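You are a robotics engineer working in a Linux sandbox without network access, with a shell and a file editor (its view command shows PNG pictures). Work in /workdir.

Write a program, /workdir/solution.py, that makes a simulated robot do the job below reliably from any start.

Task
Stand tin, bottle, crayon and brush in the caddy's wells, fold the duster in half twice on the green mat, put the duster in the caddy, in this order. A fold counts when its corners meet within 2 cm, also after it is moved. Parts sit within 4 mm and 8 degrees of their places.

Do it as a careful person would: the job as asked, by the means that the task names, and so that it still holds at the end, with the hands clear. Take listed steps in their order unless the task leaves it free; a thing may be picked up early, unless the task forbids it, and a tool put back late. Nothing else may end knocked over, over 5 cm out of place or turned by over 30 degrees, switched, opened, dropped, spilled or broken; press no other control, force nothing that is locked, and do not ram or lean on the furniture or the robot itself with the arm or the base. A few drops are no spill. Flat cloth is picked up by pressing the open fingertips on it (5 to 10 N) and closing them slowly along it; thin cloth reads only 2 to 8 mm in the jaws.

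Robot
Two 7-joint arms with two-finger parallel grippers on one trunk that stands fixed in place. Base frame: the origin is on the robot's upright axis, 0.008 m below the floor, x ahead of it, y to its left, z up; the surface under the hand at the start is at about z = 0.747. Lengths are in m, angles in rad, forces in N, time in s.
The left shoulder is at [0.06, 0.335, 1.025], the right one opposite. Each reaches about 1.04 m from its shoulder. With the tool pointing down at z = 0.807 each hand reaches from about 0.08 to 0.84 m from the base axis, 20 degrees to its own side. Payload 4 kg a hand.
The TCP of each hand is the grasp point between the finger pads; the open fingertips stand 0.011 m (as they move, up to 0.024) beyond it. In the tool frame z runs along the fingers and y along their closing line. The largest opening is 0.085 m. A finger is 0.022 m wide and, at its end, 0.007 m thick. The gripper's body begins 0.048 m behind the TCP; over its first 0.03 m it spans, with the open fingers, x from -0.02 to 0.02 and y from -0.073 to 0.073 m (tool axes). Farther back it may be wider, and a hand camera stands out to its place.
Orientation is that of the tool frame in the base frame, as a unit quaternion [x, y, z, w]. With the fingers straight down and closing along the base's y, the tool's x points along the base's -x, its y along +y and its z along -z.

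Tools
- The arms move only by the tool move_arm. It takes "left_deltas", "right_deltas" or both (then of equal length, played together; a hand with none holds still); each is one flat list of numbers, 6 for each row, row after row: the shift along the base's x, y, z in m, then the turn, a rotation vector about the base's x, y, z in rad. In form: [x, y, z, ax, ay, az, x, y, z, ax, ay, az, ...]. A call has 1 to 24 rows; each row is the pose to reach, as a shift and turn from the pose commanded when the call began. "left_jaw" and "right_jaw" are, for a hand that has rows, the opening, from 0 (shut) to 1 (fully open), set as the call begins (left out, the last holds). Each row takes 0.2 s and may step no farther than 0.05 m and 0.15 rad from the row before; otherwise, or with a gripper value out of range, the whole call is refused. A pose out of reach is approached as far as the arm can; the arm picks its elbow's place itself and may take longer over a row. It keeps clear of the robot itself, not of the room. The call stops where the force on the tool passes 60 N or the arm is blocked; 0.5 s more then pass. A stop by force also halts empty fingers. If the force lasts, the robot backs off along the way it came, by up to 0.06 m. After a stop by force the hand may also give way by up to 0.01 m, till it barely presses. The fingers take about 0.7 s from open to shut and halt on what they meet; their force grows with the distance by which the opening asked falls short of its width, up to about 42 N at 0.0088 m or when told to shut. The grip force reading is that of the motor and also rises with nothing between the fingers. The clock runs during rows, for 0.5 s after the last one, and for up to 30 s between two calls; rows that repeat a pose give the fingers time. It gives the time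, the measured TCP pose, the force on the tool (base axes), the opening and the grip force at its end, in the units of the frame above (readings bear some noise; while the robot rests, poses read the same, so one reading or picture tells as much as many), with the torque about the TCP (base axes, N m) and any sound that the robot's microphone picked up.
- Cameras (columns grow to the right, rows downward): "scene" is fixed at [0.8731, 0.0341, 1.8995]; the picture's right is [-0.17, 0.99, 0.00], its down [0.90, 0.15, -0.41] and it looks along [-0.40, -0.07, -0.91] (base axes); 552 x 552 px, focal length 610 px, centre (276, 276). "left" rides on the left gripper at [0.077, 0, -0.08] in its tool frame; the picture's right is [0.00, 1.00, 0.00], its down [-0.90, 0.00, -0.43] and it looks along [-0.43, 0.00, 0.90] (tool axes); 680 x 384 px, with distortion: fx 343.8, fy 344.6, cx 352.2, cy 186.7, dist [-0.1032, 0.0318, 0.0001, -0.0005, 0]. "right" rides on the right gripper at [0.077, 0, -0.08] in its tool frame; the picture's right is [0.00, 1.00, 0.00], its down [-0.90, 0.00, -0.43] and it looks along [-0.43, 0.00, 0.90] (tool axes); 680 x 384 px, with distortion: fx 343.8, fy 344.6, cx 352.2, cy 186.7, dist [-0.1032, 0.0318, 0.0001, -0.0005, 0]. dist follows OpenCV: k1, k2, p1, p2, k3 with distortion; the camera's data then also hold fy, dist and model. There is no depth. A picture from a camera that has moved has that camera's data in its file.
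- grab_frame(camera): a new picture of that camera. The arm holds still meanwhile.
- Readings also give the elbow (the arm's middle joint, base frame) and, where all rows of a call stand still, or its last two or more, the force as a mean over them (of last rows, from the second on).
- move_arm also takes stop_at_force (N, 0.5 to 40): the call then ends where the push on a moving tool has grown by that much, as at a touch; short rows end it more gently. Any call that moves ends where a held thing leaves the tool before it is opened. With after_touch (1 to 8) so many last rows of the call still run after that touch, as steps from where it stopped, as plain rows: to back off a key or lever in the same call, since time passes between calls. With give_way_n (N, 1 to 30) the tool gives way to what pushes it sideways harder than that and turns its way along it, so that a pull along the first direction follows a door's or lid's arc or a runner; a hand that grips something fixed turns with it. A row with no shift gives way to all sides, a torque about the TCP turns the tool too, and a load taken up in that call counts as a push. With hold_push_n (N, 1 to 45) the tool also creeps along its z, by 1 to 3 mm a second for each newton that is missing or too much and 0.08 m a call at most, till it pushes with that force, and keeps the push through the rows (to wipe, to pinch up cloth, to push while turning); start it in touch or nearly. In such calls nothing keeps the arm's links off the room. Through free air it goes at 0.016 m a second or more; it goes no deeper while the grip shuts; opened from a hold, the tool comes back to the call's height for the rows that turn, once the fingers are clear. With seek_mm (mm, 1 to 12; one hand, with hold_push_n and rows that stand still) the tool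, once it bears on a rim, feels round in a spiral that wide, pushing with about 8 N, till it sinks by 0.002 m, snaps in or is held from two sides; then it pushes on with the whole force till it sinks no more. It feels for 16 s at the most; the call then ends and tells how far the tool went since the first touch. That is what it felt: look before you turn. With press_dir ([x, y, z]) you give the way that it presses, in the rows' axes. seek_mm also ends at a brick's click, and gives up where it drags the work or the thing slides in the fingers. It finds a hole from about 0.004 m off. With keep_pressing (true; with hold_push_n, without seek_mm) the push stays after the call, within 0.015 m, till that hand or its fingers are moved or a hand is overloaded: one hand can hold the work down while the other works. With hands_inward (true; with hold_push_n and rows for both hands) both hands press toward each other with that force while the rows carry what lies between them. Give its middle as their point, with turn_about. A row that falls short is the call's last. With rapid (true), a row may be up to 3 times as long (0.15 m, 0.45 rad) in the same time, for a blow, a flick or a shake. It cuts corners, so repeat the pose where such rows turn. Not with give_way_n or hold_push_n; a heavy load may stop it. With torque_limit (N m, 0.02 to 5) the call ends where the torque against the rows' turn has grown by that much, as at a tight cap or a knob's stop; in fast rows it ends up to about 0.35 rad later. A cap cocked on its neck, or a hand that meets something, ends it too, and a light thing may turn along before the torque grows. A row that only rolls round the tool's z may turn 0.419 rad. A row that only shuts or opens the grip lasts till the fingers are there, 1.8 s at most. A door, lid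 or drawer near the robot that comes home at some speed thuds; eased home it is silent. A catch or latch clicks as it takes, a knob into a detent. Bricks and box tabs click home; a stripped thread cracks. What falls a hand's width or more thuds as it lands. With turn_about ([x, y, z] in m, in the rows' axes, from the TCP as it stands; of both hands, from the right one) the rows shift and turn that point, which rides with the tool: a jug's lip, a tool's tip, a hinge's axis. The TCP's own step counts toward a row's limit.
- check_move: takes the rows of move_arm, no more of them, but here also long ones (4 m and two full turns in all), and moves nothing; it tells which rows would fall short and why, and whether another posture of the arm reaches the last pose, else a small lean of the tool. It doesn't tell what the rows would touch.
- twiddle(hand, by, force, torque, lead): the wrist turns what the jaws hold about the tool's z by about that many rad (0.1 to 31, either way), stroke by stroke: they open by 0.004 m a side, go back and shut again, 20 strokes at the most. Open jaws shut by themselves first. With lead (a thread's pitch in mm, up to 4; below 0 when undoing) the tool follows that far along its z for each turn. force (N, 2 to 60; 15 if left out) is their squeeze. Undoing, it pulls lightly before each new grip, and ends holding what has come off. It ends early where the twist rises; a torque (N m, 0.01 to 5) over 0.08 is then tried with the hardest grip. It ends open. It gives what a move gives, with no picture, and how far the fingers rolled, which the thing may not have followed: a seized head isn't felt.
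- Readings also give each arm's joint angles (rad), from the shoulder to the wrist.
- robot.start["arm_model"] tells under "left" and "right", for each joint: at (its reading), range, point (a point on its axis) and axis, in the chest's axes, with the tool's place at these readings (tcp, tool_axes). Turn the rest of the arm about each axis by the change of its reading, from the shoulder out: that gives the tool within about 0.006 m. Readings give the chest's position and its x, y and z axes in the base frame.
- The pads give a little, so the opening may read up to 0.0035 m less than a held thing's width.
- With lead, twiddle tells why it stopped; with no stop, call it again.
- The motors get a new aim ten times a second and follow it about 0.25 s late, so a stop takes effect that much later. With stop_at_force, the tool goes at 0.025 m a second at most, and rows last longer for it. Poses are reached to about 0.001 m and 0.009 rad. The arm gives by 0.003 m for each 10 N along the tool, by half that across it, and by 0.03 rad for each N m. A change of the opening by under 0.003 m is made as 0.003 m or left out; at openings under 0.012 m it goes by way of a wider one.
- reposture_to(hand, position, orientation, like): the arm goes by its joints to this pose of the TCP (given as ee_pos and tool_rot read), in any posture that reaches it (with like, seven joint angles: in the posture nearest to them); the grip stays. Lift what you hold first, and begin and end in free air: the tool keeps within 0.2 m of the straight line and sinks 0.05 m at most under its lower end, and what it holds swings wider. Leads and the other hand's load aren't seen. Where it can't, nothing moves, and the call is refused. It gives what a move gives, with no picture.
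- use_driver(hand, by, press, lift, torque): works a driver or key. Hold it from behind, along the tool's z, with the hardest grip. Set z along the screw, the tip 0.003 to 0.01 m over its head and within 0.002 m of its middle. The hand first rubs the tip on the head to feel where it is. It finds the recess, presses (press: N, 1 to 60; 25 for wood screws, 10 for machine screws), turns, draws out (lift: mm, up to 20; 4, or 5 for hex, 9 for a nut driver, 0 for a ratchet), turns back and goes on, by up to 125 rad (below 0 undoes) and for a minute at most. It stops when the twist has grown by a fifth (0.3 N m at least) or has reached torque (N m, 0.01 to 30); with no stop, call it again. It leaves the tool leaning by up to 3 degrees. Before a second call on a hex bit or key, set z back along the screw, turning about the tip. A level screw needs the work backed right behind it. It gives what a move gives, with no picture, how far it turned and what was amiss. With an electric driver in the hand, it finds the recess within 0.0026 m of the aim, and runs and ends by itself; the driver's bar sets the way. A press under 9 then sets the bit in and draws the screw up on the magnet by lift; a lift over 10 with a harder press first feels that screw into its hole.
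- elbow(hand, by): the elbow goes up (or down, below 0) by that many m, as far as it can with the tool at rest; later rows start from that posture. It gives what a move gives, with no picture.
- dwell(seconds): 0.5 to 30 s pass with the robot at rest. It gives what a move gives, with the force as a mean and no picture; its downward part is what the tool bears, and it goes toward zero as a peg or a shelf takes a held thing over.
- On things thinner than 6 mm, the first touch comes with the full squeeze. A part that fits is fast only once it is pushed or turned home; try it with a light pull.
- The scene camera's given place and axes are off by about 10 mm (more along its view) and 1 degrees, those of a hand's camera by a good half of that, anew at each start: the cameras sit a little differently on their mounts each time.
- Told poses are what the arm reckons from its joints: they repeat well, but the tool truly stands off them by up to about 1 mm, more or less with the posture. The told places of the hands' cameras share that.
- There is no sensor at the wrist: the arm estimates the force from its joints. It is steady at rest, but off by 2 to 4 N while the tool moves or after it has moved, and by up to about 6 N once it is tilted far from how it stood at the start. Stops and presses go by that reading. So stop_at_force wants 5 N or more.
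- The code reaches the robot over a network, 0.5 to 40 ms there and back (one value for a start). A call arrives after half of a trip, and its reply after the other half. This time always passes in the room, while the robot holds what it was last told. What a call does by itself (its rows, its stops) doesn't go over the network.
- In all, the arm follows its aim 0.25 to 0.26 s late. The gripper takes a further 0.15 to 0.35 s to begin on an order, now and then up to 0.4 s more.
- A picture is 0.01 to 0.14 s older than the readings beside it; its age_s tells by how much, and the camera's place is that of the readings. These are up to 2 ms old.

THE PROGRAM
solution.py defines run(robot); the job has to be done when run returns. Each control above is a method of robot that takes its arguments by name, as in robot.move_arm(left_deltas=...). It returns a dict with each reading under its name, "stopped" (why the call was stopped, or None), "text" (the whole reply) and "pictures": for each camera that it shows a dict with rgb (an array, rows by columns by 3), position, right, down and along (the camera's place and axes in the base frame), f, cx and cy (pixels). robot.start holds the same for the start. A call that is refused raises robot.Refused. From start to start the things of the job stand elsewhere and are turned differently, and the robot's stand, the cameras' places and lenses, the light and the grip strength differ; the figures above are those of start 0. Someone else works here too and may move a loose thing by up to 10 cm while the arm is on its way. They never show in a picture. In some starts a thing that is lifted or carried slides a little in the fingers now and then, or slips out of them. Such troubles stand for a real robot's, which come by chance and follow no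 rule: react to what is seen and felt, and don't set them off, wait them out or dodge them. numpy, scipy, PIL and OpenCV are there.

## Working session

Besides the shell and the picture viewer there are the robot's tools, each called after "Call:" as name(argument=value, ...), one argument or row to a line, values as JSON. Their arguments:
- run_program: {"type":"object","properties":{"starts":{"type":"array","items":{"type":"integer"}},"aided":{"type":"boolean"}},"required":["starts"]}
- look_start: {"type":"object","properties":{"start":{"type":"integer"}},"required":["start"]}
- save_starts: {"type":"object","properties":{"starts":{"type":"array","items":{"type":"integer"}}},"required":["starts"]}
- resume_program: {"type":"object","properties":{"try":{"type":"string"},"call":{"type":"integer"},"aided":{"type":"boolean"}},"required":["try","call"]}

Start 0 reads:
time: 0.0
left_ee_pos: [0.4445, 0.1195, 1.0372]
left_tool_rot: [0.0, 1.0, 0.0, 0.001]
left_ft_force: [0.0, 0.0, 0.0]
left_wrist_torque: [0.0, 0.0, 0.0]
left_gripper_width: 0.0853
left_gripper_force: 0.1
left_joint angles: [0.068, 0.391, -0.632, 1.48, 0.234, 1.346, 2.426]
left_elbow: [0.2171, 0.3261, 1.4152]
right_ee_pos: [0.4981, -0.2176, 1.0637]
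right_tool_rot: [0.001, 1.0, 0.001, 0.001]
right_ft_force: [0.0, 0.0, 0.0]
right_wrist_torque: [0.0, 0.0, 0.0]
right_gripper_width: 0.0853
right_gripper_force: 0.0
right_joint angles: [-0.377, 0.541, -1.077, 1.356, 0.471, 1.511, 2.478]
right_elbow: [0.2538, -0.4159, 1.3881]
chest position: [0.0, -0.0, 1.0246]
chest axes: [[1.0, -0.0001, 0.0], [0.0001, 1.0, 0.0], [0.0, 0.0, 1.0]]
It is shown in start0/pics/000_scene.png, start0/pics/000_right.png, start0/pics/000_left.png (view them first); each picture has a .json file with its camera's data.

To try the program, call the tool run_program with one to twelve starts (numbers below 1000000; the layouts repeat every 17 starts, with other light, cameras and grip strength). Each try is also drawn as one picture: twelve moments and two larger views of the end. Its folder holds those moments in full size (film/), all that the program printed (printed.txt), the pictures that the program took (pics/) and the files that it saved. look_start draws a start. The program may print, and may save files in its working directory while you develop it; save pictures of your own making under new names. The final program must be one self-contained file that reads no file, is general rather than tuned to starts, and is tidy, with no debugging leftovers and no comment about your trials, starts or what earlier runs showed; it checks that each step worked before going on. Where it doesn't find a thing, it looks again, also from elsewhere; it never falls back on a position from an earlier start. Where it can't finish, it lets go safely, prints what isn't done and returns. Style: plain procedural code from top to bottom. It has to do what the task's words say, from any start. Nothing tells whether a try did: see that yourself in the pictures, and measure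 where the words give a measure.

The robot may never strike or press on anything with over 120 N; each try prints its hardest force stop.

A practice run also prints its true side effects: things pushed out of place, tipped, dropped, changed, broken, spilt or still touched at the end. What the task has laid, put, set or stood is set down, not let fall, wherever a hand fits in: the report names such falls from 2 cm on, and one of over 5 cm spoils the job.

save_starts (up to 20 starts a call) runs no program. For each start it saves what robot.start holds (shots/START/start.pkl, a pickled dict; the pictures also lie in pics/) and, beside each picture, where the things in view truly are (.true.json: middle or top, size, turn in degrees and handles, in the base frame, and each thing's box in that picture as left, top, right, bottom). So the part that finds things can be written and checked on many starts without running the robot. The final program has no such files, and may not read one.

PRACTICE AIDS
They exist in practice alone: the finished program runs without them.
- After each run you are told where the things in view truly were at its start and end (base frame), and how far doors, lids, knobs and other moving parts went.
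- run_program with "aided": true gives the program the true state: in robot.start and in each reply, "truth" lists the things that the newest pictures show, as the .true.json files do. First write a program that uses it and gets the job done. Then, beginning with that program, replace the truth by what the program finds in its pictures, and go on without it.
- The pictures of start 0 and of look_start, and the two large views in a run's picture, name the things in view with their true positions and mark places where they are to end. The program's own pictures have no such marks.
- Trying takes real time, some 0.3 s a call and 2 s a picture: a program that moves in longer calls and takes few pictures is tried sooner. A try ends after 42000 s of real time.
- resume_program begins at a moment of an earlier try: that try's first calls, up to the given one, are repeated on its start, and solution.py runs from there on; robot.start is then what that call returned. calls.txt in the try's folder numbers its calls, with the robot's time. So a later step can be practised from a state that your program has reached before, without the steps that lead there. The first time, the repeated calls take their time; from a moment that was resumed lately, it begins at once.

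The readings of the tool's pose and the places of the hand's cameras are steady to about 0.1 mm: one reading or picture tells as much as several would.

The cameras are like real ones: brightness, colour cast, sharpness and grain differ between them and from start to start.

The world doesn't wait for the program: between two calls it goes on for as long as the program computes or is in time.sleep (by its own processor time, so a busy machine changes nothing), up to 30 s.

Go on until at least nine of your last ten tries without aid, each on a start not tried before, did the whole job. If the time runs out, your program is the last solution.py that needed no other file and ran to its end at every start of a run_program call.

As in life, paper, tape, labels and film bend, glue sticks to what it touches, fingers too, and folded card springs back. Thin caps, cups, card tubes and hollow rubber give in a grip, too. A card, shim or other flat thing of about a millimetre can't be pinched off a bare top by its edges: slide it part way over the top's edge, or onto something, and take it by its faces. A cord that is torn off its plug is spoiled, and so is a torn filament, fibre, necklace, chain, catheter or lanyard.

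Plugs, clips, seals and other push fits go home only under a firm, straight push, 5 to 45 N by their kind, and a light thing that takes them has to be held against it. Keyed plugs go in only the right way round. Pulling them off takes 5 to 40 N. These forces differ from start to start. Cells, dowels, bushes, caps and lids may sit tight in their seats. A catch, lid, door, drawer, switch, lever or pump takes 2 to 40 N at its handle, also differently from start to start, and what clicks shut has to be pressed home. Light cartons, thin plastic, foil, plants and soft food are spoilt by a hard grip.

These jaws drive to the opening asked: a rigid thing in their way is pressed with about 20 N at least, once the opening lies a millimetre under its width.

```bash
cd /workdir; ls -laR . | head -50; cat start0/pics/*.json; nproc; free -g; python3 -V
```

```text
.:
total 16
drwxr-xr-x  4 agent agent 4096 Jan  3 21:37 .
drwxr-xr-x 22 root  root  4096 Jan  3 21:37 ..
drwxr-xr-x  2 agent agent 4096 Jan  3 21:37 pics
drwxr-xr-x  3 agent agent 4096 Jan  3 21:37 start0

./pics:
total 8
drwxr-xr-x 2 agent agent 4096 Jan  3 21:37 .
drwxr-xr-x 4 agent agent 4096 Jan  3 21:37 ..

./start0:
total 12
drwxr-xr-x 3 agent agent 4096 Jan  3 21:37 .
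drwxr-xr-x 4 agent agent 4096 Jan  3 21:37 ..
drwxr-xr-x 2 agent agent 4096 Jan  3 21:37 pics

./start0/pics:
total 1196
drwxr-xr-x 2 agent agent   4096 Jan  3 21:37 .
drwxr-xr-x 3 agent agent   4096 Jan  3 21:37 ..
-rw-r--r-- 1 agent agent    271 Jan  1  1970 000_left.json
-rw-r--r-- 1 agent agent 387433 Jan  1  1970 000_left.png
-rw-r--r-- 1 agent agent    273 Jan  1  1970 000_right.json
-rw-r--r-- 1 agent agent 342043 Jan  1  1970 000_right.png
-rw-r--r-- 1 agent agent    191 Jan  1  1970 000_scene.json
-rw-r--r-- 1 agent agent 467856 Jan  1  1970 000_scene.png
{"position": [0.368, 0.1206, 1.1167], "right": [0.001, 1.0, 0.001], "down": [0.9015, -0.0014, 0.4329], "along": [0.4329, 0.0005, -0.9015], "f": 343.8, "cx": 352.2, "cy": 186.7, "fy": 344.6, "dist": [-0.1032, 0.0318, 0.0001, -0.0005, 0], "model": "radial", "age_s": 0.037}{"position": [0.4217, -0.217, 1.1433], "right": [0.0024, 1.0, 0.0024], "down": [0.9014, -0.0032, 0.4331], "along": [0.4331, 0.001, -0.9014], "f": 343.8, "cx": 352.2, "cy": 186.7, "fy": 344.6, "dist": [-0.1032, 0.0318, 0.0001, -0.0005, 0], "model": "radial", "age_s": 0.036}{"position": [0.8731, 0.0341, 1.8995], "right": [-0.1665, 0.986, 0.0], "down": [0.9, 0.152, -0.4086], "along": [-0.4029, -0.068, -0.9127], "f": 609.6, "cx": 276.0, "cy": 276.0, "age_s": 0.11}2
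               total        used        free      shared  buff/cache   available
Mem:               3           0           3           0           0           3
Swap:              0           0           0
Python 3.13.15
```

View /workdir/start0/pics/000_scene.png

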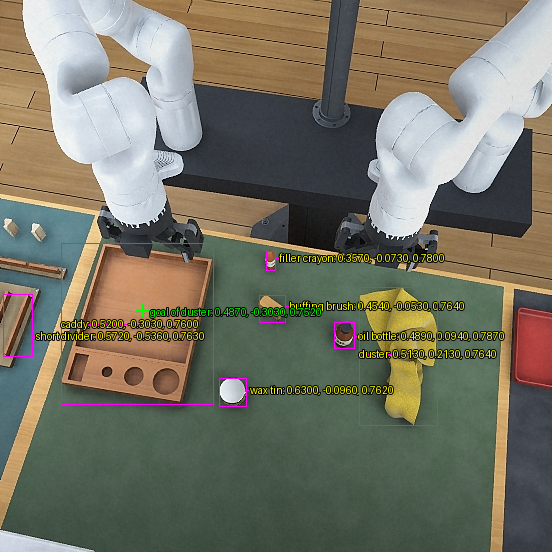

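View /workdir/start0/pics/000_right.png

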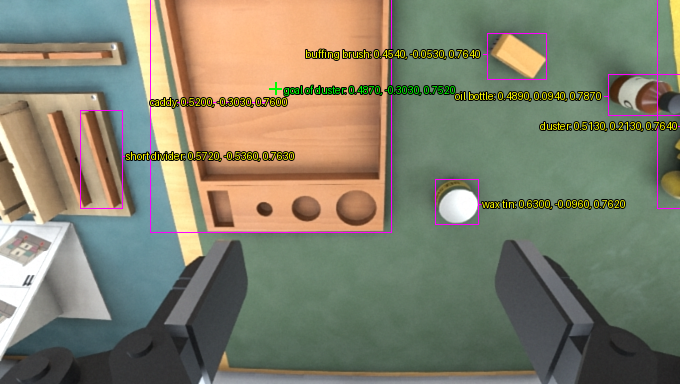

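View /workdir/start0/pics/000_left.png

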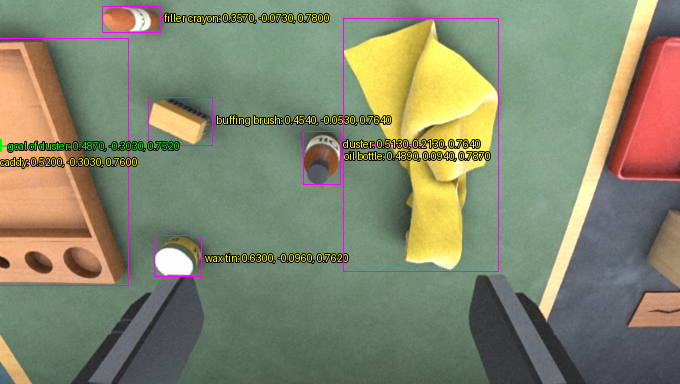

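Call:
save_starts(
  starts=[0,1,2,3,4,5,6,7,8,9,10,11,12,13,14,15,16],
)

```text
shots/0: start.pkl, pics/000_scene.true.json, pics/000_right.true.json, pics/000_left.true.json
shots/1: start.pkl, pics/000_scene.true.json, pics/000_right.true.json, pics/000_left.true.json
shots/2: start.pkl, pics/000_scene.true.json, pics/000_right.true.json, pics/000_left.true.json
shots/3: start.pkl, pics/000_scene.true.json, pics/000_right.true.json, pics/000_left.true.json
shots/4: start.pkl, pics/000_scene.true.json, pics/000_right.true.json, pics/000_left.true.json
shots/5: start.pkl, pics/000_scene.true.json, pics/000_right.true.json, pics/000_left.true.json
shots/6: start.pkl, pics/000_scene.true.json, pics/000_right.true.json, pics/000_left.true.json
shots/7: start.pkl, pics/000_scene.true.json, pics/000_right.true.json, pics/000_left.true.json
shots/8: start.pkl, pics/000_scene.true.json, pics/000_right.true.json, pics/000_left.true.json
shots/9: start.pkl, pics/000_scene.true.json, pics/000_right.true.json, pics/000_left.true.json
shots/10: start.pkl, pics/000_scene.true.json, pics/000_right.true.json, pics/000_left.true.json
shots/11: start.pkl, pics/000_scene.true.json, pics/000_right.true.json, pics/000_left.true.json
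shots/12: start.pkl, pics/000_scene.true.json, pics/000_right.true.json, pics/000_left.true.json
shots/13: start.pkl, pics/000_scene.true.json, pics/000_right.true.json, pics/000_left.true.json
shots/14: start.pkl, pics/000_scene.true.json, pics/000_right.true.json, pics/000_left.true.json
shots/15: start.pkl, pics/000_scene.true.json, pics/000_right.true.json, pics/000_left.true.json
shots/16: start.pkl, pics/000_scene.true.json, pics/000_right.true.json, pics/000_left.true.json
```

```bash
cd /workdir; ls shots/0/pics; cat shots/0/pics/000_scene.true.json; echo; python3 -c "
import pickle
d=pickle.load(open('shots/0/start.pkl','rb'))
for k,v in d.items():
    if k=='pictures':
        for c,p in v.items(): print(c,{a:(b if a!='rgb' else b.shape) for a,b in p.items()})
    else: print(k,v)
"; pip list 2>/dev/null; which gcc g++ cc
```

```text
000_left.json
000_left.png
000_left.true.json
000_right.json
000_right.png
000_right.true.json
000_scene.json
000_scene.png
000_scene.true.json
{"time_s": 0.0, "things": [{"name": "caddy", "centre": [0.52, -0.303, 0.76], "size": [0.228, 0.294, 0.026], "yaw": -90.0, "tilt": 0, "foot_top_z": [0.747, 0.773], "box": [61, 243, 213, 404]}, {"name": "wax tin", "centre": [0.63, -0.096, 0.762], "size": [0.048, 0.048, 0.029], "yaw": 56.0, "tilt": 0, "foot_top_z": [0.747, 0.776], "box": [219, 378, 246, 406]}, {"name": "oil bottle", "centre": [0.489, 0.094, 0.787], "size": [0.034, 0.034, 0.079], "yaw": 161.0, "tilt": 0, "foot_top_z": [0.747, 0.827], "box": [334, 322, 354, 348]}, {"name": "filler crayon", "centre": [0.357, -0.073, 0.78], "size": [0.018, 0.018, 0.066], "yaw": -85.0, "tilt": 0, "foot_top_z": [0.747, 0.813], "box": [266, 251, 275, 270]}, {"name": "buffing brush", "centre": [0.454, -0.053, 0.764], "size": [0.05, 0.024, 0.033], "yaw":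 -118.0, "tilt": 0, "foot_top_z": [0.747, 0.78], "box": [259, 295, 285, 322]}, {"name": "duster", "centre": [0.513, 0.213, 0.764], "corners": [[0.362, 0.199, 0.759], [0.391, 0.116, 0.748], [0.615, 0.186, 0.775], [0.633, 0.247, 0.749]], "top_z": 0.802, "own_corners": [[0.633, 0.247, 0.749], [0.535, 0.224, 0.748], [0.391, 0.116, 0.748], [0.512, 0.274, 0.748]], "lies_open": 0.25, "box": [359, 287, 437, 425]}, {"name": "green mat", "top": [0.649, -0.023, 0.747], "size": [0.84, 0.676], "yaw": 89.0}, {"name": "caddy", "top": [0.487, -0.303, 0.752], "size": [0.216, 0.216], "yaw": 90.0}, {"name": "short divider", "centre": [0.572, -0.536, 0.763], "size": [0.006, 0.124, 0.025], "yaw": -91.0, "tilt": 0, "foot_top_z": [0.751, 0.776], "box": [3, 294, 32, 356]}]}
stopped None
text time: 0.0
left_ee_pos: [0.4445, 0.1195, 1.0372]
left_tool_rot: [0.0, 1.0, 0.0, 0.001]
left_ft_force: [0.0, 0.0, 0.0]
left_wrist_torque: [0.0, 0.0, 0.0]
left_gripper_width: 0.0853
left_gripper_force: 0.1
left_joint angles: [0.068, 0.391, -0.632, 1.48, 0.234, 1.346, 2.426]
left_elbow: [0.2171, 0.3261, 1.4152]
right_ee_pos: [0.4981, -0.2176, 1.0637]
right_tool_rot: [0.001, 1.0, 0.001, 0.001]
right_ft_force: [0.0, 0.0, 0.0]
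right_wrist_torque: [0.0, 0.0, 0.0]
right_gripper_width: 0.0853
right_gripper_force: 0.0
right_joint angles: [-0.377, 0.541, -1.077, 1.356, 0.471, 1.511, 2.478]
right_elbow: [0.2538, -0.4159, 1.3881]
chest position: [0.0, -0.0, 1.0246]
chest axes: [[1.0, -0.0001, 0.0], [0.0001, 1.0, 0.0], [0.0, 0.0, 1.0]]
time 0.0
left_ee_pos [0.4445, 0.1195, 1.0372]
left_tool_rot [0.0, 1.0, 0.0, 0.001]
left_ft_force [0.0, 0.0, 0.0]
left_wrist_torque [0.0, 0.0, 0.0]
left_gripper_width 0.0853
left_gripper_force 0.1
left_joint angles [0.068, 0.391, -0.632, 1.48, 0.234, 1.346, 2.426]
left_elbow [0.2171, 0.3261, 1.4152]
right_ee_pos [0.4981, -0.2176, 1.0637]
right_tool_rot [0.001, 1.0, 0.001, 0.001]
right_ft_force [0.0, 0.0, 0.0]
right_wrist_torque [0.0, 0.0, 0.0]
right_gripper_width 0.0853
right_gripper_force 0.0
right_joint angles [-0.377, 0.541, -1.077, 1.356, 0.471, 1.511, 2.478]
right_elbow [0.2538, -0.4159, 1.3881]
chest position [0.0, -0.0, 1.0246]
chest axes [[1.0, -0.0001, 0.0], [0.0001, 1.0, 0.0], [0.0, 0.0, 1.0]]
scene {'position': array([0.8731, 0.0341, 1.8995]), 'right': array([-0.1665,  0.986 ,  0.    ]), 'down': array([ 0.9   ,  0.152 , -0.4086]), 'along': array([-0.4029, -0.068 , -0.9127]), 'f': 609.6, 'cx': 276.0, 'cy': 276.0, 'age_s': 0.11, 'rgb': (552, 552, 3)}
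right {'position': array([ 0.4217, -0.217 ,  1.1433]), 'right': array([0.0024, 1.    , 0.0024]), 'down': array([ 0.9014, -0.0032,  0.4331]), 'along': array([ 0.4331,  0.001 , -0.9014]), 'f': 343.8, 'cx': 352.2, 'cy': 186.7, 'fy': 344.6, 'dist': array([-1.032e-01,  3.180e-02,  1.000e-04, -5.000e-04,  0.000e+00]), 'model': 'radial', 'age_s': 0.036, 'rgb': (384, 680, 3)}
left {'position': array([0.368 , 0.1206, 1.1167]), 'right': array([0.001, 1.   , 0.001]), 'down': array([ 0.9015, -0.0014,  0.4329]), 'along': array([ 4.329e-01,  5.000e-04, -9.015e-01]), 'f': 343.8, 'cx': 352.2, 'cy': 186.7, 'fy': 344.6, 'dist': array([-1.032e-01,  3.180e-02,  1.000e-04, -5.000e-04,  0.000e+00]), 'model': 'radial', 'age_s': 0.037, 'rgb': (384, 680, 3)}
arm_model {'left': {'at': [0.06842, 0.39026, -0.63146, 1.48056, 0.23353, 1.34565, 2.42548], 'range': [[-3.05433, 3.05433], [-2.19911, 2.19911], [-3.05433, 3.05433], [0.03491, 2.53073], [-3.05433, 3.05433], [-2.04204, 2.04204], [-3.05433, 3.05433]], 'point': [[0.06, 0.33, -0.1284], [0.0604, 0.3354, 0.0], [0.1406, 0.3362, 0.1946], [0.2167, 0.3259, 0.3906], [0.3662, 0.1877, 0.3456], [0.444, 0.1198, 0.322], [0.4441, 0.1197, 0.1546]], 'axis': [[0.0, 0.0, -1.0], [0.0684, 0.9977, 0.0], [0.3795, -0.026, 0.9248], [0.5998, 0.768, -0.2246], [0.7357, -0.6397, -0.2225], [0.6563, 0.7545, 0.001], [0.0012, 0.0002, -1.0]], 'slides': [False, False, False, False, False, False, False], 'tcp': [0.4443, 0.1197, 0.0125], 'tool_axes': [[-1.0, -0.0001, -0.0012], [-0.0001, 1.0, 0.0002], [0.0012, 0.0002, -1.0]]}, 'right': {'at': [-0.37629, 0.54175, -1.07652, 1.35699, 0.47141, 1.51146, 2.47784], 'range': [[-3.05433, 3.05433], [-2.19911, 2.19911], [-3.05433, 3.05433], [0.03491, 2.53073], [-3.05433, 3.05433], [-2.04204, 2.04204], [-3.05433, 3.05433]], 'point': [[0.06, -0.33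, -0.1284], [0.058, -0.335, 0.0], [0.1566, -0.3808, 0.1803], [0.2541, -0.4161, 0.3634], [0.4148, -0.2835, 0.3544], [0.4981, -0.2183, 0.3483], [0.4982, -0.2179, 0.1809]], 'axis': [[0.0, 0.0, 1.0], [0.3674, 0.9301, 0.0], [-0.4795, 0.1895, -0.8568], [-0.5272, 0.7183, 0.4539], [-0.7873, -0.614, 0.0572], [-0.6149, 0.7886, 0.0005], [-0.0014, -0.0017, 1.0]], 'slides': [False, False, False, False, False, False, False], 'tcp': [0.4984, -0.2177, 0.0388], 'tool_axes': [[-1.0, 0.0014, -0.0014], [0.0014, 1.0, 0.0018], [0.0014, 0.0017, -1.0]]}}which: no gcc in (/usr/local/sbin:/usr/local/bin:/usr/sbin:/usr/bin:/sbin:/bin)
which: no g++ in (/usr/local/sbin:/usr/local/bin:/usr/sbin:/usr/bin:/sbin:/bin)
which: no cc in (/usr/local/sbin:/usr/local/bin:/usr/sbin:/usr/bin:/sbin:/bin)
```

```bash
cd /workdir; mkdir -p dev; cat > dev/mont.py <<'E'
import pickle,numpy as np,cv2
ims=[pickle.load(open(f'shots/{i}/start.pkl','rb'))['pictures']['scene']['rgb'] for i in range(17)]
for k in range(3):
    s=ims[k*6:k*6+6]
    while len(s)<6: s.append(np.zeros_like(ims[0]))
    s=[cv2.putText(a.copy(),str(k*6+i),(10,30),0,1,(255,0,0),2) for i,a in enumerate(s)]
    cv2.imwrite(f'dev/m{k}.png',np.vstack([np.hstack(s[:3]),np.hstack(s[3:])])[:,:,::-1])
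E
python3 dev/mont.py
```

```text
(no output)
```

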